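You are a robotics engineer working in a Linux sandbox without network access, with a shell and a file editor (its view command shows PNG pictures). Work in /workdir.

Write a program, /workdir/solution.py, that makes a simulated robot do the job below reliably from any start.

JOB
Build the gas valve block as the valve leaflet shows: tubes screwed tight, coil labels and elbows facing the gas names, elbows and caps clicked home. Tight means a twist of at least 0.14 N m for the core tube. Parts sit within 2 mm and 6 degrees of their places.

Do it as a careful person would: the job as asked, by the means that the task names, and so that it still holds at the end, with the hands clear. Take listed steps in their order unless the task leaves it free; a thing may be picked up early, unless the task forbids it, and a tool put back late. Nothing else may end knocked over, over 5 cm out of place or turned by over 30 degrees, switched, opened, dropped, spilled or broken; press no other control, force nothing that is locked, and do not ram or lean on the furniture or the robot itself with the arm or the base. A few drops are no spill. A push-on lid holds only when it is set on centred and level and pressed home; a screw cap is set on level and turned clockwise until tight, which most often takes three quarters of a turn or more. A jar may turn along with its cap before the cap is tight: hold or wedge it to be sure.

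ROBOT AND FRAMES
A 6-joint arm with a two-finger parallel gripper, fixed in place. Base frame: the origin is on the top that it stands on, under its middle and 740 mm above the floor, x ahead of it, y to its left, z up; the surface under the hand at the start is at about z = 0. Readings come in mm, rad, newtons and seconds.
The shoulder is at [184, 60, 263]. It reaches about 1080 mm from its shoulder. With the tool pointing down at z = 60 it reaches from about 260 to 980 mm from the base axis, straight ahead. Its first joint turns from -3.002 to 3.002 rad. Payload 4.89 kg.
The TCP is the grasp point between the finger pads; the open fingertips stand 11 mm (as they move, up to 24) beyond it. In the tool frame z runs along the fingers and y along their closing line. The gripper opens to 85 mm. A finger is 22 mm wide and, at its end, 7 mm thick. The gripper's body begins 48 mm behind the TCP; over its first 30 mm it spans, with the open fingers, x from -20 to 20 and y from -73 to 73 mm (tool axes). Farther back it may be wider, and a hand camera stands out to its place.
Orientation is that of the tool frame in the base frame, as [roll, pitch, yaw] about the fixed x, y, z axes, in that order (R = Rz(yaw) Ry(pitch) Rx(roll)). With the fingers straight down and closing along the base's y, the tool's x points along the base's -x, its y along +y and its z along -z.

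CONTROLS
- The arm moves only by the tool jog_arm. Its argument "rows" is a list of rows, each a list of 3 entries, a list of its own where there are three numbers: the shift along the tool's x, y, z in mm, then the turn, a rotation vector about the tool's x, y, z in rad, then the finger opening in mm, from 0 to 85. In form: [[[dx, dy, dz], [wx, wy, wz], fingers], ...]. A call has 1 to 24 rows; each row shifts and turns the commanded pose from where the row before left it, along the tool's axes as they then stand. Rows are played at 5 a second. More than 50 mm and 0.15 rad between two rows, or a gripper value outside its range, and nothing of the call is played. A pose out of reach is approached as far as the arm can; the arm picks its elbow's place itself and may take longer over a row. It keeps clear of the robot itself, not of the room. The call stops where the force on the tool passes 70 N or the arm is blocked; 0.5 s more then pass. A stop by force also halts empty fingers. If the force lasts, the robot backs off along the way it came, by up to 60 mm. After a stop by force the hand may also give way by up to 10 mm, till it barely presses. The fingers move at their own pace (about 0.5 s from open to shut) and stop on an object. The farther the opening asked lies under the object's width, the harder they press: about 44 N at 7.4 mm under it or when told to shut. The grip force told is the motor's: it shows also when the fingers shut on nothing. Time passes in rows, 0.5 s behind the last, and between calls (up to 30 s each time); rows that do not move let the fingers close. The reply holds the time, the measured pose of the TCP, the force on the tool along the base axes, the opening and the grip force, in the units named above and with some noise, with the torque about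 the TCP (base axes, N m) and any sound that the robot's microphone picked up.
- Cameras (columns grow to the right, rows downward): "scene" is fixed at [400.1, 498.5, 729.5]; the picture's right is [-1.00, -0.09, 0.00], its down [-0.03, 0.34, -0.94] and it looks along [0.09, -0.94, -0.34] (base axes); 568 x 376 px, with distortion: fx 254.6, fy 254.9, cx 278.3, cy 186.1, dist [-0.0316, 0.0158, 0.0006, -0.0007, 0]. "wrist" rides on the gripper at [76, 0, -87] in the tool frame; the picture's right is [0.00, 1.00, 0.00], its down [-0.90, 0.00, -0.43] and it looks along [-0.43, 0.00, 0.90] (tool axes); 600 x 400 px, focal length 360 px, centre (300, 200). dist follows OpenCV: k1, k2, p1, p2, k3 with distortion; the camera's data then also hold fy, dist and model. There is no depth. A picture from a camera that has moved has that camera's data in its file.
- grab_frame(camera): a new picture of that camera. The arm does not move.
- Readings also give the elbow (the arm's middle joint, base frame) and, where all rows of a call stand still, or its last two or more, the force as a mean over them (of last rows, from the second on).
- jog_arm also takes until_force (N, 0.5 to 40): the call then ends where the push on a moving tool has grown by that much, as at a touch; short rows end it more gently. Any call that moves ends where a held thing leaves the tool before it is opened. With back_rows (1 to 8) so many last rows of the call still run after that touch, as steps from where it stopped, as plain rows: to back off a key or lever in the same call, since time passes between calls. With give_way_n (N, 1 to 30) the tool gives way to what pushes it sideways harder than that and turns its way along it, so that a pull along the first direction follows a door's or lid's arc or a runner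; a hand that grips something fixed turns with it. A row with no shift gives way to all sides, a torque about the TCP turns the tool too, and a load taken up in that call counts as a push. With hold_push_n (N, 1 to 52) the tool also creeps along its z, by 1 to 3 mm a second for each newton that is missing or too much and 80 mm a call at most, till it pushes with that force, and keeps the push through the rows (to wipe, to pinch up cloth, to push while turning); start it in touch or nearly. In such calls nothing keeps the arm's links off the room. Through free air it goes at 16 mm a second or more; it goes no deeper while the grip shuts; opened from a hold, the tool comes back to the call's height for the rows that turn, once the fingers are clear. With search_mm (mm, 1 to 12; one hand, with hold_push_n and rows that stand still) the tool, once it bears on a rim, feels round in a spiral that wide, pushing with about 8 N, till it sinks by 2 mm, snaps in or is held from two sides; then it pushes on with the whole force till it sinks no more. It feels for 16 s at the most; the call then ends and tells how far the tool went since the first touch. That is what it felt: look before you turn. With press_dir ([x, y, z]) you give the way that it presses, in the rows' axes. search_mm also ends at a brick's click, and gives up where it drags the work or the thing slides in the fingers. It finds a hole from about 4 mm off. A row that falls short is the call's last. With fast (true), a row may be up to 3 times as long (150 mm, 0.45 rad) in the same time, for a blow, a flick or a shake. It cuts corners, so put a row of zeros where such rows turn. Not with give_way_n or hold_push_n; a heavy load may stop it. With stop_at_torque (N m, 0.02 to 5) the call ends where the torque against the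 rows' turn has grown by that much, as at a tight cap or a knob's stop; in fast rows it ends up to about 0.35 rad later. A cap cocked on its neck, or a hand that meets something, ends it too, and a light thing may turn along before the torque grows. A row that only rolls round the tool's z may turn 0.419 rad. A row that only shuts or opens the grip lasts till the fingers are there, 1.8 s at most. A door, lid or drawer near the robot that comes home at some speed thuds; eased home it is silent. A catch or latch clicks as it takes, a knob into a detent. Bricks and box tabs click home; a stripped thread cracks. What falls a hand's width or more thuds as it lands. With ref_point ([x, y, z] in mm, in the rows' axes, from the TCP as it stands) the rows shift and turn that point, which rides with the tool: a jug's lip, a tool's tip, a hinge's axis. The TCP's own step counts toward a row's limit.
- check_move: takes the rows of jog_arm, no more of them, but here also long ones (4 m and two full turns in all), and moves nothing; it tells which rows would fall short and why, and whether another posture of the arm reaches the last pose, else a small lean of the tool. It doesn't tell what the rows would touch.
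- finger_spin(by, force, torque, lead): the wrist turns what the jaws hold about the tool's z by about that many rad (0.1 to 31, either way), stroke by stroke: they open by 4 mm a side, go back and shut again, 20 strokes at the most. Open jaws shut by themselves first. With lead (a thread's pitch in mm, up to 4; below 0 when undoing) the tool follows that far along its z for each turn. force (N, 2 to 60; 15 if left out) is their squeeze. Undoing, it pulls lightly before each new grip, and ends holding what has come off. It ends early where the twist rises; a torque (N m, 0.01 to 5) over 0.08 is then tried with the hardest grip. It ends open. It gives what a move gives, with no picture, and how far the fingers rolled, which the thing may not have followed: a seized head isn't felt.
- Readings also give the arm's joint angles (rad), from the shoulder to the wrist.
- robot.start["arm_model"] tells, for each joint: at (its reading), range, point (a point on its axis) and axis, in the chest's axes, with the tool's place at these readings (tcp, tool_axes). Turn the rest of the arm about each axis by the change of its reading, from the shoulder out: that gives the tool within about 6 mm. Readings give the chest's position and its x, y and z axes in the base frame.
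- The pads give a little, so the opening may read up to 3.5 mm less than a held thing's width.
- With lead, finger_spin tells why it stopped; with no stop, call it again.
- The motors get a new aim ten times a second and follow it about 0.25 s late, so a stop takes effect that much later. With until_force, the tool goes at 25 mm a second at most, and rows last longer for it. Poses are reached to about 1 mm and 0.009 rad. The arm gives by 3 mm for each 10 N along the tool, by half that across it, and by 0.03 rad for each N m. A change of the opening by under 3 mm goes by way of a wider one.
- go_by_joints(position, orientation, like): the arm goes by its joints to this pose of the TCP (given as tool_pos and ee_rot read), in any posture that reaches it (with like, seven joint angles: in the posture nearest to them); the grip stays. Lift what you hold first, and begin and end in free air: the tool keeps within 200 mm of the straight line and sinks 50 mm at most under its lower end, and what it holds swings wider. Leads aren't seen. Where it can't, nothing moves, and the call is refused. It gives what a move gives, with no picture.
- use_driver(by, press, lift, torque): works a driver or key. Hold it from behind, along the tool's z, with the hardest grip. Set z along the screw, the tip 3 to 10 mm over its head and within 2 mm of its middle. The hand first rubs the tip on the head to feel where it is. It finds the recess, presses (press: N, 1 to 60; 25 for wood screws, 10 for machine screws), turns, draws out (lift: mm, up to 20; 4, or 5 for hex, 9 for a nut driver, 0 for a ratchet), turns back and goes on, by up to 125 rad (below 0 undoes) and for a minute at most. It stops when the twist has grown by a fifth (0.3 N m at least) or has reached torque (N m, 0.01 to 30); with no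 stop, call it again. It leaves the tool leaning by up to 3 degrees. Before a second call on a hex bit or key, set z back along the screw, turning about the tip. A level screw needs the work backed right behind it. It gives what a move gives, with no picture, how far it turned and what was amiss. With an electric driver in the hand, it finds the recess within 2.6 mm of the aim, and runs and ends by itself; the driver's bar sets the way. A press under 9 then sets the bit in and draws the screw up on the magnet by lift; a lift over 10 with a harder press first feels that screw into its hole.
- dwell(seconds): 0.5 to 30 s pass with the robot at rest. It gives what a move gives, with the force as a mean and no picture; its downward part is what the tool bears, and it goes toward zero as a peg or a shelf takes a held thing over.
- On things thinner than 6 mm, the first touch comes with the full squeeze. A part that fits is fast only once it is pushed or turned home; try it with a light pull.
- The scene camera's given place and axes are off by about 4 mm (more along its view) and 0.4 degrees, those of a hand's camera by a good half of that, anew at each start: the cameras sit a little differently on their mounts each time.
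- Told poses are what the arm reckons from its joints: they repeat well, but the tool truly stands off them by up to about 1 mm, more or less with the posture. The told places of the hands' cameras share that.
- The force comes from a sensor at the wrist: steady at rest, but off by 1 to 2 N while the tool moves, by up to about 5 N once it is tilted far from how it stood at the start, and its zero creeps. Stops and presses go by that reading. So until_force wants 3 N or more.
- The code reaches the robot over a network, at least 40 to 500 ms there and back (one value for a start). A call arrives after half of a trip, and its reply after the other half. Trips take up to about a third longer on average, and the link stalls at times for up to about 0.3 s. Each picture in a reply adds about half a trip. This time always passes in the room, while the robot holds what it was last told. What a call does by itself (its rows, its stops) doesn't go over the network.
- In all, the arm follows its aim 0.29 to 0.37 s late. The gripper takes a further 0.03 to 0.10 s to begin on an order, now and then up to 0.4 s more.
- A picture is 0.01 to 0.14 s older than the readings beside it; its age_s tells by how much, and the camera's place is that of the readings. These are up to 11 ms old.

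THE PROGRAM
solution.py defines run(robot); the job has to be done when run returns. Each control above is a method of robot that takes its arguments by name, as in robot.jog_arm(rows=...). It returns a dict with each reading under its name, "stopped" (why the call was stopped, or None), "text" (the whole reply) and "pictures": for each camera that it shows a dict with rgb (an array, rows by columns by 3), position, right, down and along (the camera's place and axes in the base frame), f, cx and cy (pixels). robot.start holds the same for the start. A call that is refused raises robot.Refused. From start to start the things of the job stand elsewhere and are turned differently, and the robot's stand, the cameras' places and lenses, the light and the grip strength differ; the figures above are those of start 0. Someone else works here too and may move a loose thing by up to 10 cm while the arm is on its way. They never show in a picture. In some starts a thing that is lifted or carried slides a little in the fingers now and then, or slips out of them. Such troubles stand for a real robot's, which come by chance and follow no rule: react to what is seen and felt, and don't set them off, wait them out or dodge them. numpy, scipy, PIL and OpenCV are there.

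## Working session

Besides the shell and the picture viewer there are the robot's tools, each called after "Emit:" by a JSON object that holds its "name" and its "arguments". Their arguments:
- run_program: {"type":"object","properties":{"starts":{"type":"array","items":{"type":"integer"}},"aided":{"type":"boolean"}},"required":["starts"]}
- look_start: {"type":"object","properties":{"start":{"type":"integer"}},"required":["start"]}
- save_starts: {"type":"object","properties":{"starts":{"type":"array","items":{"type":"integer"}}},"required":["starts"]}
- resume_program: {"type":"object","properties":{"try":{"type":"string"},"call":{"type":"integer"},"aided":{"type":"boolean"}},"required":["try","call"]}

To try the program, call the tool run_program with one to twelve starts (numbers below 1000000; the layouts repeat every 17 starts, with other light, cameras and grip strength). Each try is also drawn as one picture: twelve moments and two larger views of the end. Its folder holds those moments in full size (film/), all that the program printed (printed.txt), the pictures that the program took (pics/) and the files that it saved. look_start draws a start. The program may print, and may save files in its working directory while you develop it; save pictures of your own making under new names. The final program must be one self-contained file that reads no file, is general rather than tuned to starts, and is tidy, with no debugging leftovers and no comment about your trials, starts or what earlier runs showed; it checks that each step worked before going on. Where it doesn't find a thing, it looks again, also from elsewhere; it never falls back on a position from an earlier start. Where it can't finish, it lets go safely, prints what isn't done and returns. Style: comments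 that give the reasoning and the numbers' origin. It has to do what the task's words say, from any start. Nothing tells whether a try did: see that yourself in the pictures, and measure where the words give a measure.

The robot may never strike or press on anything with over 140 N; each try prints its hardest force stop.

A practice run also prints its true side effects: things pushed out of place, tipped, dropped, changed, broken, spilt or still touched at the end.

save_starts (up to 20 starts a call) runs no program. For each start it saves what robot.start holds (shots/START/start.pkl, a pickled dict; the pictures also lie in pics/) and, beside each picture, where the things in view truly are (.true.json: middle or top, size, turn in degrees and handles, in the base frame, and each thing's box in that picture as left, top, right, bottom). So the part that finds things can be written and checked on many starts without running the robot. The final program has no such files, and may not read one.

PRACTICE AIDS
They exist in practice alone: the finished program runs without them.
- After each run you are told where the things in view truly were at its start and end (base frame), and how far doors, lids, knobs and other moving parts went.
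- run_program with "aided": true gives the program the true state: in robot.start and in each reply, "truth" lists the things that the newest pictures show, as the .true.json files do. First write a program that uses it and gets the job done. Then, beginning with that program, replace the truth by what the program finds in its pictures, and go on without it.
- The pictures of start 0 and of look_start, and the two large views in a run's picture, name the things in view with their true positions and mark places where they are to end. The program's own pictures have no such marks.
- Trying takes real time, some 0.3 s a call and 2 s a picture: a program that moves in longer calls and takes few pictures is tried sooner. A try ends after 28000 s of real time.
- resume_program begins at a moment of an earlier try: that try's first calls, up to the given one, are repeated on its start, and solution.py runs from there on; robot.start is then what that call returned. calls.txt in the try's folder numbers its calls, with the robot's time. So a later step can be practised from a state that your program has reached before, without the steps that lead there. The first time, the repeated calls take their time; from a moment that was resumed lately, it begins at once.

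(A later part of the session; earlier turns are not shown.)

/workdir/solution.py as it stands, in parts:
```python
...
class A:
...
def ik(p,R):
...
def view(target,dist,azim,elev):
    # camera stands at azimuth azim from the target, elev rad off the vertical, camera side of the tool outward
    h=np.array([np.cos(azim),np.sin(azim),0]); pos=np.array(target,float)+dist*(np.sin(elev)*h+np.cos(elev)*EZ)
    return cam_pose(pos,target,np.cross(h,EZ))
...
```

```bash
cd /workdir; cat dev/exp.py dev/fit0.py dev/fb.py
```

```text
LOG=open('log.txt','w'); PICS={}
def log(*a): print(*a,file=LOG,flush=True)
import builtins
def brief(r):
    t=[l for l in r['text'].split('\n') if l.split(':')[0] not in ('joint angles','elbow','chest position','chest axes',"joints allow a turn about the tool's z of",'ee_rot')]
    return ' | '.join(t)
class E(A):
    def mv(s,p,R=None,w=None):
        import io,contextlib
        with contextlib.redirect_stdout(io.StringIO()):
            s.goj(p,s.pose()[1] if R is None else R,w)
        if s.last['stopped']: log('STOPPED',brief(s.last))
    def fine(s,p,R):
        s.mv(p,R)
        for i in range(2):
            s.wait(1); p0,R0=s.pose()
            if np.linalg.norm(p0-p)<.25: break
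            s.last=s.r.jog_arm(rows=s.rows(np.array(p,float),R)+[[[0,0,0],[0,0,0],s.w]])
        log('fine',np.round(p0-p,2),'->',np.round(s.pose()[0]-p,2),round(Rot.from_matrix(s.pose()[1].T@R).magnitude(),4))
    def wait(s,n=2): s.last=s.r.jog_arm(rows=[[[0,0,0],[0,0,0],s.w]]*n)
    def grip(s,w): s.w=w; s.wait(2); log('grip',w,brief(s.last))
    def dz(s,d,tag='',step=20,**kw):
        p,R=s.pose(); n=int(np.ceil(abs(d)/step))
        s.last=s.r.jog_arm(rows=[[(R.T@[0,0,d/n]).tolist(),[0,0,0],s.w]]*n,**kw); log(tag,d,kw,brief(s.last))
    def pic(s,name):
        s.wait(1); c=s.r.grab_frame(camera='wrist')['pictures']['wrist']; c['tool']=s.pose(); c['w']=s.last['width']; PICS[name]=c
    def truth(s,name):
        r=s.r.grab_frame(camera='wrist')
        log('truth',[(t['centre'],t['yaw'],t['tilt'],t['foot_top_z']) for t in r.get('truth',[]) if name in t['name']])
def Rz(a): return Rot.from_euler('z',a).as_matrix()
def Rx(a): return Rot.from_euler('x',a).as_matrix()
def Ry(a): return Rot.from_euler('y',a).as_matrix()
from base import *
class Box:
    def __init__(s,lo,hi,colour='',bevel=0.):
        s.mid=(np.array(lo,float)+hi)/2; s.half=(np.array(hi,float)-lo)/2; s.colour=colour; s.bevel=bevel
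    def distance(s,X):
        d=np.abs(X-s.mid)-(s.half-s.bevel)
        return np.linalg.norm(np.maximum(d,0),axis=-1)+np.minimum(d.max(-1),0)-s.bevel
    def edges(s,eye,step):
        P,T=[],[]
        for k in range(3):
            n=max(2,int(2*s.half[k]/step)); t=((np.arange(n)+.5)/n*2-1)*(s.half[k]-1.5*s.bevel)
            for a in (-1,1):
                for b in (-1,1):
                    c=np.roll([0,a,b],k); p=s.mid+c*(s.half-s.bevel); v=eye-p; v[k]=0
                    # a rounded edge: its outline where one face is seen, its crest where both are
                    w=np.cross(np.eye(3)[k],v); w/=np.linalg.norm(w); w*=np.sign(w@c)
                    if (w*c).min()<0: w=c*.7071
                    P.append(p+s.bevel*w+np.outer(t,np.eye(3)[k])); T.append(np.tile(np.eye(3)[k],(n,1)))
        return np.vstack(P),np.vstack(T)
class Round:
    def __init__(s,at,axis,r,z0,z1,colour='',bevel=(0,0),rings=()):
        s.at=np.array(at,float); s.k=axis; s.r,s.z0,s.z1,s.colour,s.bevel=r,z0,z1,colour,bevel
        s.a,s.u,s.v=np.roll(np.eye(3),-axis,0)
        s.rings=[(r,z0+bevel[0]),(r,z1-bevel[1])]+[(r-b,z) for b,z in zip(bevel,(z0,z1)) if b]+list(rings)
    def distance(s,X):
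        Y=X-s.at; z=Y[...,s.k]; r=np.hypot(Y@s.u,Y@s.v)-s.r
        h=np.maximum(s.z0-z,z-s.z1)
        d=np.hypot(np.maximum(r,0),np.maximum(h,0))+np.minimum(np.maximum(r,h),0)
        return np.maximum(d,.7071*(r+np.maximum(s.z0+s.bevel[0]-z,z-s.z1+s.bevel[1])))
    def edges(s,eye,step):
        P,T=[],[]
        for r,z in s.rings:
            n=max(8,int(6.283*r/step)); t=np.arange(n)*6.283/n; c,i=np.cos(t)[:,None],np.sin(t)[:,None]
            P.append(s.at+z*s.a+r*(c*s.u+i*s.v)); T.append(c*s.v-i*s.u)
        e=eye-s.at; d=np.hypot(e@s.u,e@s.v); lo,hi=s.z0+s.bevel[0],s.z1-s.bevel[1]
        if d>s.r and hi-lo>1:
            n=max(1,int((hi-lo)/step)); z=lo+(hi-lo)*(np.arange(n)+.5)/n
            for sg in (-1,1):
                t=np.arctan2(e@s.v,e@s.u)+sg*np.arccos(s.r/d)
                P.append(s.at+np.outer(z,s.a)+s.r*(np.cos(t)*s.u+np.sin(t)*s.v)); T.append(np.tile(s.a,(n,1)))
        return np.vstack(P),np.vstack(T)
STEPS=np.array([.6,1.2,2.2,3.5,5,7,10,13,17,21,26,32,39,47])
def visible(shape,P,eye):
    d=eye-P; d/=np.linalg.norm(d,axis=1)[:,None]; X=P[:,None]+d[:,None]*STEPS[:,None]
    return np.min([b.distance(X).min(1) for b in shape],0)>-.12
class Pic:
    def __init__(s,c):
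        s.rgb=c['rgb']; s.p=np.array(c['position']); s.R=np.c_[c['right'],c['down'],c['along']]; s.f=c['f']; s.c=np.array([c['cx'],c['cy']])-.5
        L=cv2.GaussianBlur(np.log(s.rgb.astype(np.float32)+20),(0,0),.7)
        F=np.dstack([L.mean(2),2*(L[...,0]-L[...,1]),1.2*(L[...,2]-L[...,1])])
        gx,gy=cv2.Sobel(F,cv2.CV_32F,1,0,scale=1/8),cv2.Sobel(F,cv2.CV_32F,0,1,scale=1/8)
        s.J=np.dstack([(gx*gx-gy*gy).sum(2),2*(gx*gy).sum(2)])
    def project(s,X):
        Y=(X-s.p)@s.R; return s.f*Y[...,:2]/Y[...,2:]+s.c
    def match(s,X,T,sig):
        uv=s.project(X); t=s.project(X+T*.1)-uv; t/=np.linalg.norm(t,axis=1)[:,None]+1e-9; n=np.c_[-t[:,1],t[:,0]]
        o=np.linspace(-2.5,2.5,21)*sig; g=(uv[:,None]+n[:,None]*o[:,None]).astype(np.float32)
        J=cv2.remap(s.J,g[...,0],g[...,1],cv2.INTER_LINEAR)
        e=np.maximum(J[...,0]*(n[:,0]**2-n[:,1]**2)[:,None]+J[...,1]*(2*n[:,0]*n[:,1])[:,None],0)
        top=e.max(1,keepdims=True)+1e-12
        w=(e/top)**1.5*np.exp(-.5*(o/sig)**2); d=(w*o).sum(1)/(w.sum(1)+1e-9)
        conf=top[:,0]/(top[:,0]+.015**2)
        return uv,n,d,conf
def outline(shape,R,p,eye,step=1.5):
    e=R.T@(eye-p); E=[b.edges(e,step) for b in shape]; P=np.vstack([a for a,b in E]); T=np.vstack([b for a,b in E])
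    v=visible(shape,P,e); return P,T,v
def draw(pic,shape,R,p,half=60,sc=4):
    P,T,v=outline(shape,R,p,pic.p); uv=pic.project(P[v]@R.T+p); c=np.round(uv.mean(0)).astype(int)
    im=cv2.getRectSubPix(pic.rgb[:,:,::-1].copy(),(2*half+1,2*half+1),(float(c[0]),float(c[1]))); im=cv2.resize(im,None,fx=sc,fy=sc,interpolation=cv2.INTER_CUBIC)
    for q in (uv-c+half+.5)*sc-.5: cv2.circle(im,(int(round(q[0])),int(round(q[1]))),1,(255,255,0),-1)
    return im
from base import *
from lay import things
import glob,os
class Pic:
    def __init__(s,c):
        s.rgb=c['rgb']; s.p=np.array(c['position']); s.R=np.c_[c['right'],c['down'],c['along']]; s.f=np.array([c['f'],c.get('fy',c['f'])]); s.c=np.array([c['cx'],c['cy']])-.5; s.dist=c.get('dist'); s.model=c.get('model')
    def project(s,X):
        Y=(X-s.p)@s.R; z=np.where(Y[...,2:]>5,Y[...,2:],1e-3); n=Y[...,:2]/z
        if s.dist is not None:
            r2=np.minimum((n*n).sum(-1,keepdims=True),4); n=n*(1+s.dist[0]*r2+s.dist[1]*r2*r2)
        return np.clip(n*s.f+s.c,-1e4,1e4)
def find_block(pic,cell=4.):
    xs,ys=np.arange(-700,1100,cell),np.arange(-1000,1000,cell); X,Y=np.meshgrid(xs,ys)
    L=np.log(pic.rgb.astype(np.float32)+15)
    opp=np.dstack([L[...,k]-np.delete(L,k,2).max(2) for k in (1,0,2)])
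    uv=pic.project(np.dstack([X,Y,X*0+43])).astype(np.float32)
    top=cv2.GaussianBlur(cv2.remap(opp,uv[...,0],uv[...,1],cv2.INTER_LINEAR),(0,0),4/cell)
    best=np.full(X.shape,-9.,np.float32); turn=np.zeros(X.shape)
    def at(k,d):
        return cv2.warpAffine(top[...,k],np.float32([[1,0,-d[0]/cell],[0,1,-d[1]/cell]]),X.shape[::-1])
    for a in np.radians(np.arange(0,360,4)):
        u=np.array([np.cos(a),np.sin(a)]); v=np.array([-u[1],u[0]])
        sc=np.min([at(k,u*66*(k-1))-np.max([at(k,u*66*(k-1)+o).clip(0) for o in (u*33,-u*33,v*30)],0) for k in range(3)],0)
        m=sc>best; best[m]=sc[m]; turn[m]=a
    out=[]
    for i in range(3):
        j=np.unravel_index(best.argmax(),best.shape); a=turn[j]
        out.append((round(float(best[j]),3),round(X[j]-22*np.sin(a)),round(Y[j]+22*np.cos(a)),round(np.degrees(a))))
        best[np.hypot(X-X[j],Y-Y[j])<90]=-9
    return out
if __name__=='__main__':
  ids=sorted([int(os.path.basename(f)) for f in glob.glob('../shots/*')],key=lambda i:(i%17,i))
  for i in ids:
    d=pickle.load(open(f'../shots/{i}/start.pkl','rb')); p=Pic(d['pictures']['scene'])
    t=time.time(); o=find_block(p); tr=[(t['centre'],t['yaw']) for t in things(i).values() if 'manifold' in t['name']]
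    print(i,p.model,np.round(p.dist,2),o,tr,round(time.time()-t,1))
```

```bash
cd /workdir; cat dev/m2.py dev/lay.py dev/show.py dev/mont.py; cat solution.py | tail -80
```

```text
from fit0 import *
P=pickle.load(open('../runs/006_start7/pics.pkl','rb'))
def Rz(a): return Rot.from_euler('z',a).as_matrix()
def cam(c,h):
    k=Pic(c); k.tool=c['tool']; k.p0,k.R0=k.p.copy(),k.R.copy(); setcam(k,h); return k
def setcam(k,h):
    k.p=k.p0+k.R0@h[:3]; k.R=k.R0@Rot.from_rotvec(h[3:6]).as_matrix()
def solve(pics,make,x,free,sigs=(3,3,2,2,1.5,1.5,1,1,1,.8,.8,.8,.8,.8,.8),hand=False,prior=None):
    x=np.array(x,float); x0=x.copy()
    for sig in sigs:
        Js,ds,ws=[],[],[]
        for k in pics:
            if hand: setcam(k,x[-6:])
            sh,R,p=make(x); Pm,T,v=outline(sh,R,p,k.p); X=Pm@R.T+p
            uv,n,d,cf=k.match(X[v],T[v]@R.T,sig); ok=(uv[:,0]>3)&(uv[:,0]<596)&(uv[:,1]>3)&((uv[:,1]<250)|(abs(uv[:,0]-300)<120))
            J=[]
            for i in free:
                y=x.copy(); e=1e-5; y[i]+=e
                if hand: setcam(k,y[-6:])
                s2,R2,p2=make(y); eye=R2.T@(k.p-p2); P2=np.vstack([b.edges(eye,1.5)[0] for b in s2])
                J.append(((k.project(P2[v]@R2.T+p2)-uv)*n).sum(1)/e if len(P2)==len(Pm) else d*0)
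            J=np.array(J).T; J[np.abs(J)>3000]=0
            Js.append(J); ds.append(d); ws.append(cf*ok/(1+(d/sig)**2))
        J,d,w=np.vstack(Js),np.concatenate(ds),np.concatenate(ws)
        H=J.T@(J*w[:,None]); x[free]+=1.2*np.linalg.solve(H+np.eye(len(free))*3,J.T@(w*d))
    if hand:
        for k in pics: setcam(k,x[-6:])
    print('rms',np.sqrt((w*d*d).sum()/w.sum()).round(3),np.round(x,3).tolist()); return x
def man(x):
    X,Y,Z,yaw,pit,yp,yv,rd,rv,hl,hw=x[:11]
    sh=[Box([-hl,-hw,-.01],[hl,hw,0])]
    for i in (-1,0,1): sh+=[Round([i*pit,yp,0],2,rd,0,0),Round([i*pit,yv,0],2,rv,0,0)]
    return sh,Rz(yaw),np.array([X,Y,Z])
if __name__=='__main__':
    pics=[cam(P[k],np.zeros(6)) for k in P if k[:3] in ('man','hol')]
    x=solve(pics,man,[549.5,-240,43,0,66,24,-18,13,10.3,102,42]+[0]*6,[0,1,2,3,5,6,7,8,9,10,11,12,13,14,15,16],hand=True,sigs=(3,3,2,2,1.5,1.5)+(1,)*10)
    x=solve(pics,man,x,list(range(17)),hand=True,sigs=(1,)*10)
    h=x[-6:]; np.save('h7.npy',h)
    k=pics[0]; print(k.tool[1].T@(k.p-k.tool[0]),k.tool[1].T@k.R)
    for k in pics: solve([k],man,x,[0,1,2,3],sigs=(1,)*5)
import json,numpy as np,cv2,pickle
def things(i):
    seen={}
    for c in ('scene','wrist'):
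        for t in json.load(open(f'/workdir/shots/{i}/pics/000_{c}.true.json'))['things']:
            seen[(t['name'],tuple(t['centre']))]=t
    return seen
if __name__=='__main__':
  for i in list(range(17,35))+[1000,54321]:
    a,b=things(i%17),things(i)
    d=pickle.load(open(f'/workdir/shots/{i}/start.pkl','rb'))
    print(i,i%17,len(set(a)&set(b)),[(k[0],k[1],b[k]['yaw']) for k in set(b)-set(a)],d['tool_pos'],d['pictures']['scene']['position'])
  im=np.full((900,1400,3),255,np.uint8)
  col={'plunger':(128,128,128),'tube':(0,140,200),'cap':(0,220,255),'coil':(0,0,0),'elbow':(255,0,0),'manifold':(255,0,255),'rack':(0,160,0),'post':(0,0,255)}
  for i in range(17):
    a={**things(i),**things(i+17)}
    L=[t for t in a.values() if 'leaflet' in t['name']]
    if not L: print('no leaflet',i); continue
    L=L[0]; y=np.radians(L['yaw']); R=np.array([[np.cos(y),np.sin(y)],[-np.sin(y),np.cos(y)]])
    f=lambda p:R@(np.array(p[:2])-L['centre'][:2])
    px=lambda q:(int(700+q[0]),int(100-q[1]))
    for t in a.values():
        k=t['name'].split()[-1]
        if k in col: cv2.circle(im,px(f(t['centre'])),5,col[k],-1)
        if k in ('manifold','rack'): print(i,t['name'],np.round(f(t['centre'])),t['yaw']-L['yaw'])
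    q=f([60,0]); cv2.putText(im,str(i),px(q),0,0.6,(0,0,255),2)
    print(i,'base in leaflet frame',np.round(q),'leaflet yaw',L['yaw'])
  cv2.rectangle(im,(490,4),(910,196),(0,0,0),1)
  cv2.imwrite('/workdir/v/a.png',im)
import pickle,sys,cv2,numpy as np
def sheet(pics,keys,out,cols,half,scale,c=(300,200)):
    ims=[]
    for k in keys:
        im=pics[k]['rgb'][:,:,::-1]
        if half: im=im[c[1]-half:c[1]+half,c[0]-half:c[0]+half]
        im=cv2.resize(im,None,fx=scale,fy=scale,interpolation=cv2.INTER_CUBIC); cv2.putText(im,str(k),(4,16),0,0.55,(255,255,0),1); ims.append(im)
    while len(ims)%cols: ims.append(ims[0]*0)
    cv2.imwrite(out,np.vstack([np.hstack(ims[i:i+cols]) for i in range(0,len(ims),cols)]))
import cv2,sys,numpy as np,os
def mont(files,out,cols=3,scale=1.0,crop=None):
    ims=[]
    for f in files:
        im=cv2.imread(f)
        if crop: im=im[crop[1]:crop[3],crop[0]:crop[2]]
        im=cv2.resize(im,None,fx=scale,fy=scale,interpolation=cv2.INTER_CUBIC if scale>1 else cv2.INTER_AREA)
        if ims and im.shape!=ims[0].shape: im=cv2.resize(im,ims[0].shape[1::-1])
        cv2.putText(im,os.path.basename(f)[:-4],(4,16),0,0.5,(0,255,255),1)
        ims.append(im)
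    while len(ims)%cols: ims.append(ims[0]*0)
    cv2.imwrite(out,np.vstack([np.hstack(ims[i:i+cols]) for i in range(0,len(ims),cols)]))
if __name__=='__main__':
    out=sys.argv[1]; cols=int(sys.argv[2]); sc=float(sys.argv[3]); a=sys.argv[4:]; crop=None
    if ',' in a[0]: crop=[int(x) for x in a[0].split(',')]; a=a[1:]
    mont(a,out,cols,sc,crop)
    for p,R in poses:
        rows.append([(R0.T@(p-p0)).tolist(),Rot.from_matrix(R0.T@R).as_rotvec().tolist(),float(w)]); p0,R0=p,R
    return rows
def goj(s,p1,R1,w=None):
    p1=np.array(p1,float)
    if w is not None: s.w=w
    p0,R0=s.pose(); q0=ik(p0,R0); q1=ik(p1,R1)
    if q1 is None or (q1<QLO).any() or (q1>QHI).any(): print('no ik',p1,q1); return None
    n=1
    while True:
        poses=[fk(q0+(q1-q0)*(i+1)/n) for i in range(n)]
        rows=rows_through(p0,R0,poses,s.w)
        if all(np.linalg.norm(r[0])<49 and np.linalg.norm(r[1])<0.148 for r in rows): break
        n+=1
    for i in range(0,len(rows),24):
        s.last=s.r.jog_arm(rows=rows[i:i+24])
        if s.last['stopped']: print('STOP',s.last['stopped']); break
    p,R=s.pose()
    print('goj',np.round(p1,1),'err',np.round(p-p1,1),round(Rot.from_matrix(R.T@R1).magnitude(),4),'t',s.last['t'],'F',s.last['force'],'w',s.last['width'])
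    return s.last
A.goj=goj
def view(target,dist,azim,elev):
    # camera stands at azimuth azim from the target, elev rad off the vertical, camera side of the tool outward
    h=np.array([np.cos(azim),np.sin(azim),0]); pos=np.array(target,float)+dist*(np.sin(elev)*h+np.cos(elev)*EZ)
    return cam_pose(pos,target,np.cross(h,EZ))
LOG=open('log.txt','w'); PICS={}
def log(*a): print(*a,file=LOG,flush=True)
import builtins
def brief(r):
    t=[l for l in r['text'].split('\n') if l.split(':')[0] not in ('joint angles','elbow','chest position','chest axes',"joints allow a turn about the tool's z of",'ee_rot')]
    return ' | '.join(t)
class E(A):
    def mv(s,p,R=None,w=None):
        import io,contextlib
        with contextlib.redirect_stdout(io.StringIO()):
            s.goj(p,s.pose()[1] if R is None else R,w)
        if s.last['stopped']: log('STOPPED',brief(s.last))
    def fine(s,p,R):
        s.mv(p,R)
        for i in range(2):
            s.wait(1); p0,R0=s.pose()
            if np.linalg.norm(p0-p)<.25: break
            s.last=s.r.jog_arm(rows=s.rows(np.array(p,float),R)+[[[0,0,0],[0,0,0],s.w]])
        log('fine',np.round(p0-p,2),'->',np.round(s.pose()[0]-p,2),round(Rot.from_matrix(s.pose()[1].T@R).magnitude(),4))
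    def wait(s,n=2): s.last=s.r.jog_arm(rows=[[[0,0,0],[0,0,0],s.w]]*n)
    def grip(s,w): s.w=w; s.wait(2); log('grip',w,brief(s.last))
    def dz(s,d,tag='',step=20,**kw):
        p,R=s.pose(); n=int(np.ceil(abs(d)/step))
        s.last=s.r.jog_arm(rows=[[(R.T@[0,0,d/n]).tolist(),[0,0,0],s.w]]*n,**kw); log(tag,d,kw,brief(s.last))
    def pic(s,name):
        s.wait(1); c=s.r.grab_frame(camera='wrist')['pictures']['wrist']; c['tool']=s.pose(); c['w']=s.last['width']; PICS[name]=c
    def truth(s,name):
        r=s.r.grab_frame(camera='wrist')
        log('truth',[(t['centre'],t['yaw'],t['tilt'],t['foot_top_z']) for t in r.get('truth',[]) if name in t['name']])
def Rz(a): return Rot.from_euler('z',a).as_matrix()
def Rx(a): return Rot.from_euler('x',a).as_matrix()
def Ry(a): return Rot.from_euler('y',a).as_matrix()
def run(robot):
  try:
    a=E(robot); D=down(np.pi/2); V=np.array([483.5,-258.4]); a.w=45
    Rt=down(-1.648-np.pi/2); a.mv([381.2,-120.7,150],Rt,55); a.fine([381.2,-120.7,70],Rt); a.dz(-36,'pick',until_force=8); a.grip(0); a.dz(110); a.pic('coil_hand')
    a.mv([*V,160],D); a.fine([*V,137],D); a.pic('coil_over'); a.dz(-55,'coil on',until_force=6); a.grip(44); a.dz(70); a.pic('coil_done'); a.truth('coil')
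    Dc=down(np.radians(130))
    a.mv([484.8,-78.6,150],Dc,34); a.fine([484.8,-78.6,60],Dc); a.dz(-34,'pick',until_force=8); a.grip(0); a.dz(110); a.pic('cap_hand')
    a.mv([*V,150],D); a.fine([*V,128],D); a.pic('cap_over'); a.dz(-25,'cap on',until_force=4)
    for i in range(8):
        a.dz(-1,'cap step'); a.wait(2); log('   ',a.last['tool_pos'],a.last['mean force'])
        if a.last['force'][2]>20: break
    a.truth('cap'); a.grip(34); a.dz(50); a.pic('cap_done'); a.truth('cap')
    s=robot.start['pictures'].get('scene') or robot.grab_frame(camera='scene')['pictures']['scene']
    c=np.array(s['position'])+np.array(s['along'])*330
    az=np.arctan2(s['along'][1],s['along'][0]); log(c,az)
    a.mv([500,-100,400],down(np.pi))
    for i,(yaw,w) in enumerate(((az-np.pi,85),(az-np.pi,30),(az-np.pi/2,30),(az-np.pi*.75,12))):
        a.mv(c-[0,0,60],down(yaw),w); a.wait(3); k=robot.grab_frame(camera='scene')['pictures']['scene']; k['tool']=a.pose(); k['q']=jq(a.last); k['w']=a.last['width']; PICS[f'g{i}']=k
    a.mv([500,0,200],down(np.pi))
    for w in (85,60,40,20,0):
        a.grip(w); a.pic(f'w{w}')
  finally:
    pickle.dump(PICS,open('pics.pkl','wb'))
```

View /workdir/start0/pics/000_scene.png

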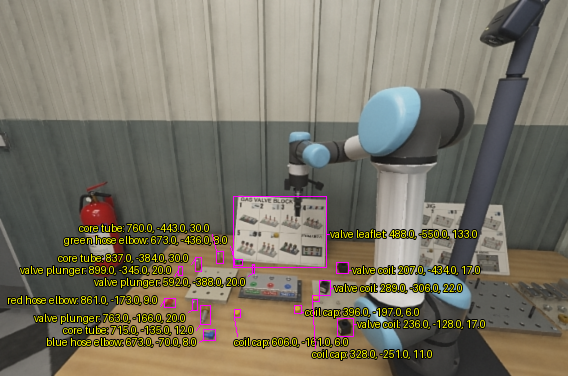

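View /workdir/start0/pics/000_wrist.png

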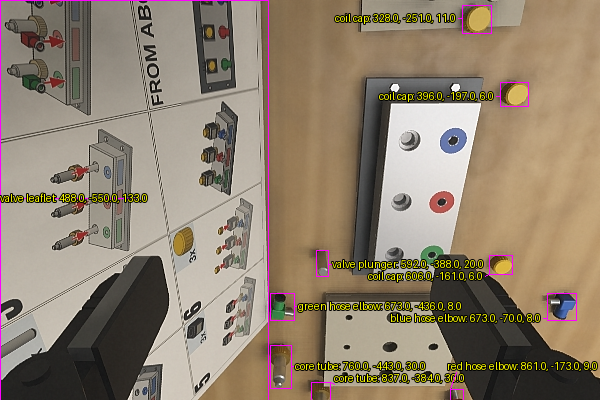

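```bash
cd /workdir; ls runs/009_start7 runs/009_start7/film; cat runs/009_start7/log.txt | cut -c1-400 | head -60; python -c "
import json
d=json.load(open('shots/0/pics/000_wrist.true.json'));print(d.keys());print(json.dumps(d['things'][:3]))"
```

```text
runs/009_start7:
calls.txt
film
film.png
log.txt
pics
pics.pkl
printed.txt
solution.py

runs/009_start7/film:
00_0s.png
01_17s.png
02_32s.png
03_49s.png
04_66s.png
05_83s.png
06_107s.png
07_128s.png
08_261s.png
09_309s.png
10_332s.png
11_353s.png
fine [ 0.1 -0.4 -0.9] -> [-0.6  0.7  0.1] 0.0095
pick -36 {'until_force': 8} t: 261.0 | tool_pos: [381.2, -120.1, 34.4] | force: [0.0, -0.6, 0.3] | torque: [0.1, 0.0, -0.01] | width: 55.5 | gripper_force: 0.1
grip 0 t: 262.9 | tool_pos: [381.1, -120.1, 34.3] | force: [0.6, -0.2, -0.4] | mean force: [0.23, -0.04, 1.26] | torque: [0.01, 0.09, 0.0] | width: 32.1 | gripper_force: 22.0
 110 {} t: 264.8 | tool_pos: [380.7, -119.9, 143.8] | force: [0.5, -0.7, -1.6] | torque: [0.09, 0.11, 0.0] | width: 32.1 | gripper_force: 21.9
fine [-0.3 -0.3  0.4] -> [ 0.4 -1.   0. ] 0.0073
coil on -55 {'until_force': 6} t: 277.0 | tool_pos: [483.6, -257.6, 89.8] | force: [0.6, 0.7, 0.4] | torque: [0.01, 0.14, -0.01] | width: 32.1 | gripper_force: 21.6 | stopped in row 3: the force on the tool changed by as much as was asked; the commanded pose now lies on the row's line, as far along as the tool got
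grip 44 t: 278.3 | tool_pos: [484.3, -258.7, 89.7] | force: [0.9, -1.0, -0.5] | mean force: [0.82, -0.64, -0.18] | torque: [0.14, 0.14, -0.03] | width: 44.4 | gripper_force: 0.1
 70 {} t: 279.7 | tool_pos: [483.8, -258.4, 159.9] | force: [1.0, -0.7, -0.5] | torque: [0.1, 0.14, -0.04] | width: 44.4 | gripper_force: 0.1
truth [([367.0, -346.0, 22.0], 39.0, 11, [0.0, 44.0]), ([309.0, -261.0, 22.0], 59.0, 0, [5.0, 39.0]), ([484.0, -263.0, 72.0], 180.0, 0, [55.0, 89.0]), ([485.0, -78.0, 6.0], -41.0, 0, [0.0, 13.0]), ([320.0, -117.0, 6.0], -37.0, 0, [0.0, 13.0]), ([242.0, -249.0, 11.0], -180.0, 0, [5.0, 18.0])]
fine [ 0.7  0.2 -0.5] -> [0.7 0.4 0.4] 0.0058
pick -34 {'until_force': 8} t: 289.3 | tool_pos: [485.0, -78.2, 25.9] | force: [1.2, -0.1, -0.2] | torque: [0.01, 0.18, 0.0] | width: 34.5 | gripper_force: 0.1
grip 0 t: 290.6 | tool_pos: [484.9, -78.1, 26.0] | force: [0.9, -0.4, 0.7] | mean force: [0.89, -0.5, 0.54] | torque: [0.06, 0.14, 0.01] | width: 21.6 | gripper_force: 21.3
 110 {} t: 292.4 | tool_pos: [485.6, -78.9, 136.2] | force: [1.1, -0.4, 0.3] | torque: [0.07, 0.18, -0.02] | width: 21.6 | gripper_force: 22.0
fine [-0.2  0.2  0.1] -> [ 0.8  0.  -0.2] 0.0084
cap on -25 {'until_force': 4} t: 302.0 | tool_pos: [484.2, -258.5, 120.8] | force: [0.1, -0.3, -0.4] | torque: [0.03, 0.0, -0.02] | width: 21.6 | gripper_force: 22.1 | stopped in row 2: the force on the tool changed by as much as was asked; the commanded pose now lies on the row's line, as far along as the tool got
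cap step -1 {} t: 302.8 | tool_pos: [484.2, -258.6, 120.7] | force: [-0.2, 0.1, 1.8] | torque: [0.04, 0.05, -0.01] | width: 21.6 | gripper_force: 21.3
    [484.1, -258.5, 120.5] [-0.16, 0.24, 1.74]
cap step -1 {} t: 304.8 | tool_pos: [483.9, -258.4, 120.3] | force: [-0.5, 0.0, 2.4] | torque: [0.1, 0.12, -0.01] | width: 21.6 | gripper_force: 21.6
    [483.9, -258.2, 119.6] [-0.33, 0.28, 1.84]
cap step -1 {} t: 306.7 | tool_pos: [483.8, -258.1, 118.5] | force: [0.0, -0.5, 0.6] | torque: [0.13, 0.11, 0.0] | width: 21.6 | gripper_force: 21.6
    [483.8, -258.1, 118.5] [0.43, -0.26, 0.39]
cap step -1 {} t: 308.6 | tool_pos: [483.9, -258.0, 117.5] | force: [0.6, 0.2, 0.2] | torque: [0.09, 0.14, 0.0] | width: 21.6 | gripper_force: 22.2
    [483.9, -258.0, 117.5] [0.54, 0.09, 0.17]
cap step -1 {} t: 310.5 | tool_pos: [483.9, -257.9, 116.8] | force: [0.3, 0.1, 1.2] | torque: [0.08, 0.11, -0.01] | width: 21.6 | gripper_force: 22.0
    [483.8, -257.9, 116.8] [0.53, 0.09, 1.16]
cap step -1 {} t: 312.4 | tool_pos: [483.9, -257.9, 116.6] | force: [0.2, 0.1, 2.4] | torque: [0.04, 0.06, 0.0] | width: 21.6 | gripper_force: 21.5
    [483.8, -257.9, 116.5] [0.54, -0.18, 2.45]
cap step -1 {} t: 314.3 | tool_pos: [483.9, -257.9, 116.3] | force: [0.1, 0.4, 4.7] | torque: [0.04, 0.11, 0.0] | width: 21.6 | gripper_force: 21.9
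    [483.9, -257.9, 116.3] [0.12, 0.42, 4.67]
cap step -1 {} t: 316.2 | tool_pos: [483.9, -257.9, 115.8] | force: [-0.6, 1.4, 7.7] | torque: [0.01, 0.12, 0.0] | width: 21.6 | gripper_force: 21.4
    [483.9, -257.9, 115.8] [-0.71, 1.23, 7.49]
truth [([484.0, -258.0, 96.0], -79.0, 3, [90.0, 103.0]), ([320.0, -117.0, 6.0], -37.0, 0, [0.0, 13.0]), ([242.0, -249.0, 11.0], -180.0, 0, [5.0, 18.0])]
grip 34 t: 319.4 | tool_pos: [483.7, -257.6, 116.5] | force: [0.7, -0.6, -0.1] | mean force: [0.47, -0.43, 0.21] | torque: [0.1, 0.09, -0.01] | width: 33.9 | gripper_force: 0.0
 50 {} t: 320.7 | tool_pos: [483.9, -257.9, 163.6] | force: [0.4, -0.8, -0.4] | torque: [0.11, 0.09, 0.0] | width: 33.9 | gripper_force: 0.0
truth [([483.0, -258.0, 97.0], -79.0, 0, [91.0, 103.0]), ([320.0, -117.0, 6.0], -37.0, 0, [0.0, 13.0]), ([242.0, -249.0, 11.0], -180.0, 0, [5.0, 18.0])]
[339.344 306.514 468.102] -1.8746750369192002
grip 85 t: 343.4 | tool_pos: [498.1, -1.6, 201.4] | force: [0.1, 0.3, -0.1] | mean force: [0.24, 0.2, 0.01] | torque: [-0.04, 0.03, 0.0] | width: 85.2 | gripper_force: 0.1
grip 60 t: 345.6 | tool_pos: [498.1, -1.7, 201.3] | force: [0.3, 0.4, -0.2] | mean force: [0.28, 0.39, -0.18] | torque: [-0.06, 0.06, 0.0] | width: 60.3 | gripper_force: 0.1
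grip 40 t: 347.8 | tool_pos: [498.1, -1.6, 201.3] | force: [0.2, 0.5, -0.1] | mean force: [0.19, 0.36, -0.18] | torque: [-0.08, 0.04, -0.01] | width: 40.5 | gripper_force: 0.0
grip 20 t: 349.9 | tool_pos: [498.1, -1.6, 201.2] | force: [0.6, 0.6, 0.0] | mean force: [0.53, 0.51, -0.02] | torque: [-0.08, 0.09, 0.0] | width: 20.4 | gripper_force: 0.0
grip 0 t: 352.1 | tool_pos: [498.1, -1.6, 201.2] | force: [0.7, 0.0, 0.1] | mean force: [0.72, 0.25, 0.05] | torque: [0.0, 0.11, 0.01] | width: 0.0 | gripper_force: 15.6
dict_keys(['time_s', 'things'])
[{"name": "valve plunger", "centre": [592.0, -388.0, 20.0], "size": [12.0, 12.0, 40.0], "yaw": -146.0, "tilt": 0, "foot_top_z": [0.0, 40.0], "box": [316, 250, 328, 276]}, {"name": "valve coil", "centre": [207.0, -434.0, 17.0], "size": [32.0, 47.0, 34.0], "yaw": -89.0, "tilt": 0, "foot_top_z": [0.0, 34.0]}, {"name": "valve plunger", "centre": [899.0, -345.0, 20.0], "size": [12.0, 12.0, 40.0], "yaw": -48.0, "tilt": 0, "foot_top_z": [0.0, 40.0]}]
```

```bash
mkdir -p /workdir/src && cd /workdir/src && cat > s1_geom.py <<'EOF'
import itertools
from functools import lru_cache

import cv2
import numpy as np
from scipy import ndimage
from scipy.spatial.transform import Rotation

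# ---------------------------------------------------------------------------------------------
# Poses (4 x 4 matrices, mm) and the arm's kinematics
# ---------------------------------------------------------------------------------------------

UP = np.array([0., 0., 1.])


def pose(turn=np.eye(3), at=(0, 0, 0)):
    T = np.eye(4)
    T[:3, :3], T[:3, 3] = turn, at
    return T


def shift(x=0., y=0., z=0.):
    return pose(at=(x, y, z))


def spin(axis, degrees):
    """A turn about the x (0), y (1) or z (2) axis."""
    T = np.eye(4)
    i, j = (axis + 1) % 3, (axis + 2) % 3
    T[i, i] = T[j, j] = np.cos(np.radians(degrees))
    T[j, i] = np.sin(np.radians(degrees))
    T[i, j] = -T[j, i]
    return T


def inverse(T):
    return pose(T[:3, :3].T, -T[:3, :3].T @ T[:3, 3])


def apply(T, points):
    return np.asarray(points, float) @ T[:3, :3].T + T[:3, 3]


def unit(v):
    return v / (np.linalg.norm(v, axis=-1, keepdims=True) + 1e-12)


def cross(a, b):
    """For single vectors, where numpy's own is slow."""
    return np.array([a[1] * b[2] - a[2] * b[1], a[2] * b[0] - a[0] * b[2], a[0] * b[1] - a[1] * b[0]])


def turn_between(A, B):
    """The rotation vector that takes pose A's axes to pose B's, in A's axes."""
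    return Rotation.from_matrix(A[:3, :3].T @ B[:3, :3]).as_rotvec()


def nudged(T, step):
    """T shifted by step[:3] and turned by step[3:], both in its own axes."""
    return T @ pose(Rotation.from_rotvec(step[3:]).as_matrix(), step[:3])


def apart(A, B):
    return np.linalg.norm(A[:3, 3] - B[:3, 3])


def tilt(axis):
    """The angle in degrees between a unit vector and the vertical."""
    return np.degrees(np.arccos(np.clip(axis[2], -1, 1)))


# Link lengths and joint ranges as robot.start["arm_model"] gives them; the ranges are cut by 0.1 rad,
# and the elbow's by more, since a stretched arm follows a straight line badly.
SHOULDER = np.array([60., 0., 263.])
UPPER_ARM, FOREARM, SIDEWAYS, WRIST, HAND = 425., 392., 134., 100., 242.
JOINTS_LOW = np.array([-2.87, -1.56, 0.25, -1.05, 0.35, -2.95])
JOINTS_HIGH = np.array([2.87, 1.85, 2.76, 4.66, 2.79, 2.95])


def arm_axes(q1):
    """The level directions along and across the arm's plane."""
    return np.array([np.cos(q1), np.sin(q1), 0.]), np.array([-np.sin(q1), np.cos(q1), 0.])


def joints_for(tool):
    """The six joint angles for a tool pose, elbow up as at the start; None if out of reach."""
    ahead = tool[:3, 2]
    wrist = tool[:3, 3] - HAND * ahead - SHOULDER
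    radius = np.hypot(wrist[0], wrist[1])
    if radius < SIDEWAYS + 25:
        return None
    q1 = np.arctan2(wrist[1], wrist[0]) - np.arcsin(SIDEWAYS / radius)
    along, across = arm_axes(q1)
    link = unit(cross(ahead, across))
    x, z = (wrist - WRIST * link) @ along, wrist[2] - WRIST * link[2]
    bend = (x * x + z * z - UPPER_ARM ** 2 - FOREARM ** 2) / (2 * UPPER_ARM * FOREARM)
    if abs(bend) > 1:
        return None
    q3 = np.arccos(bend)
    q2 = np.arctan2(x, z) - np.arctan2(FOREARM * np.sin(q3), UPPER_ARM + FOREARM * bend)
    q4 = q2 + q3 + np.arctan2(link[2], link @ along)
    q5 = np.arccos(np.clip(ahead @ across, -1, 1))
    q = np.array([q1, q2, q3, q4, q5, np.arctan2(tool[:3, 1] @ link, -tool[:3, 0] @ link)])
    return q if (q > JOINTS_LOW).all() and (q < JOINTS_HIGH).all() else None


def arm_at(q):
    """The tool pose for joint angles q, and the links as (one end, other end, radius)."""
    along, across = arm_axes(q[0])
    elbow = SHOULDER + UPPER_ARM * (np.sin(q[1]) * along + np.cos(q[1]) * UP)
    knuckle = elbow + FOREARM * (np.sin(q[1] + q[2]) * along + np.cos(q[1] + q[2]) * UP)
    link = np.cos(q[3] - q[1] - q[2]) * along + np.sin(q[3] - q[1] - q[2]) * UP
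    ahead = np.cos(q[4]) * across + np.sin(q[4]) * cross(across, link)
    wrist = knuckle + SIDEWAYS * across + WRIST * link
    x = -link * np.cos(q[5]) - cross(ahead, link) * np.sin(q[5])
    tool = pose(np.c_[x, cross(ahead, x), ahead], wrist + HAND * ahead)
    links = [(SHOULDER + 138 * across, elbow + 138 * across, 70), (elbow, knuckle, 55),
             (knuckle - 20 * across, knuckle + SIDEWAYS * across, 50), (wrist - 130 * link, wrist, 50),
             (wrist - 30 * ahead, wrist + 90 * ahead, 47)]
    return tool, links


# The hand camera's pose on the tool, from the robot's description (x right, y down, z ahead).
CAMERA = pose(np.array([[0, 1, 0], [-.9026, 0, -.4305], [-.4305, 0, .9026]]).T, (76, 0, -87))


def view_pose(target, distance, azimuth, slant, roll=0):
    """The tool pose that has the camera look at target from an azimuth, slant degrees off the vertical."""
    camera = pose(at=target) @ spin(2, azimuth - 90) @ spin(0, -slant) @ shift(z=distance) @ spin(0, 180)
    return camera @ spin(2, roll) @ inverse(CAMERA)
EOF
cat > /workdir/dev/build.py <<'EOF'
import sys,glob,os
def source(extra=()):
    return '\n\n'.join(open(f).read().rstrip('\n')+'\n' for f in sorted(glob.glob('/workdir/src/s*.py'))+list(extra))
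def load(g,extra=()):
    open('/workdir/dev/_all.py','w').write(source(extra))
    exec(compile(source(extra),'/workdir/dev/_all.py','exec'),g)
if __name__=='__main__':
    open('/workdir/solution.py','w').write(source(sys.argv[1:]))
EOF
cd ../dev; python - <<'EOF'
import build,base,pickle
build.load(globals())
p,R=base.view([500,0,0],200,0.7,0.44); T=view_pose([500,0,0],200,np.degrees(.7),np.degrees(.44))
print(np.abs(T-pose(R,p)).max(), joints_for(T), base.ik(p,R), np.abs(arm_at(joints_for(T))[0]-T).max())
for s in (0,3,7):
    d=pickle.load(open(f'/workdir/shots/{s}/start.pkl','rb'))
    c=d['pictures']['wrist']; T=pose(Rotation.from_euler('xyz',d['ee_rot']).as_matrix(),d['tool_pos'])
    print(np.round(inverse(T)@pose(np.c_[c['right'],c['down'],c['along']],c['position']),3)[:3].tolist(),c['f'],c['cx'],c.get('dist'), list(c))
print(d['arm_model'])
EOF
python mont.py ../v/a.png 3 1.0 ../shots/{3,5,6,9,14,16}/pics/000_scene.png
```

```text
2.842170943040401e-14 [-0.29270591  0.29118974  2.30347689  2.59742206  1.56657307  2.14889645] [-0.29270591  0.29118974  2.30347689  2.59742206  1.56657307  2.14889645] 0.002058211789247366
[[-0.002, -0.903, -0.43, 75.6], [1.0, -0.001, -0.002, 0.68], [0.002, -0.431, 0.903, -87.5]] 360.4 300.0 None ['position', 'right', 'down', 'along', 'f', 'cx', 'cy', 'age_s', 'rgb']
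[[-0.0, -0.903, -0.429, 75.399], [1.0, -0.0, -0.0, 0.768], [-0.0, -0.429, 0.903, -87.3]] 360.4 300.0 None ['position', 'right', 'down', 'along', 'f', 'cx', 'cy', 'age_s', 'rgb']
[[0.001, -0.902, -0.431, 76.6], [1.0, 0.001, 0.001, -0.683], [-0.0, -0.431, 0.902, -87.4]] 360.4 300.0 None ['position', 'right', 'down', 'along', 'f', 'cx', 'cy', 'age_s', 'rgb']
{'at': [-0.83322, 0.03281, 0.0, 1.96768, 2.00119, 1.5708, -0.83322], 'range': [[-2.96706, 2.96706], [-1.65806, 1.95477], [0.0, 0.0], [0.03491, 2.86234], [-1.15192, 4.76475], [-2.96706, 2.96706], [-3.05433, 3.05433]], 'point': [[60.0, 0.0, 0.0], [162.1, 92.8, 0.0], [162.1, 92.8, 0.0], [74.5, -5.6, 424.8], [314.2, -269.3, 261.5], [408.2, -183.9, 261.5], [475.5, -258.0, 161.6]], 'axis': [[0.0, 0.0, 1.0], [0.7401, 0.6725, 0.0], [0.0, 0.0, 0.0], [0.7401, 0.6725, 0.0], [-0.7401, -0.6725, 0.0], [-0.6725, 0.7401, -0.0007], [0.0005, -0.0005, -1.0]], 'slides': [False, False, False, False, False, False, False], 'tcp': [475.6, -258.1, 19.5], 'tool_axes': [[-1.0, 0.0, -0.0005], [0.0, 1.0, -0.0005], [0.0005, -0.0005, -1.0]]}
```

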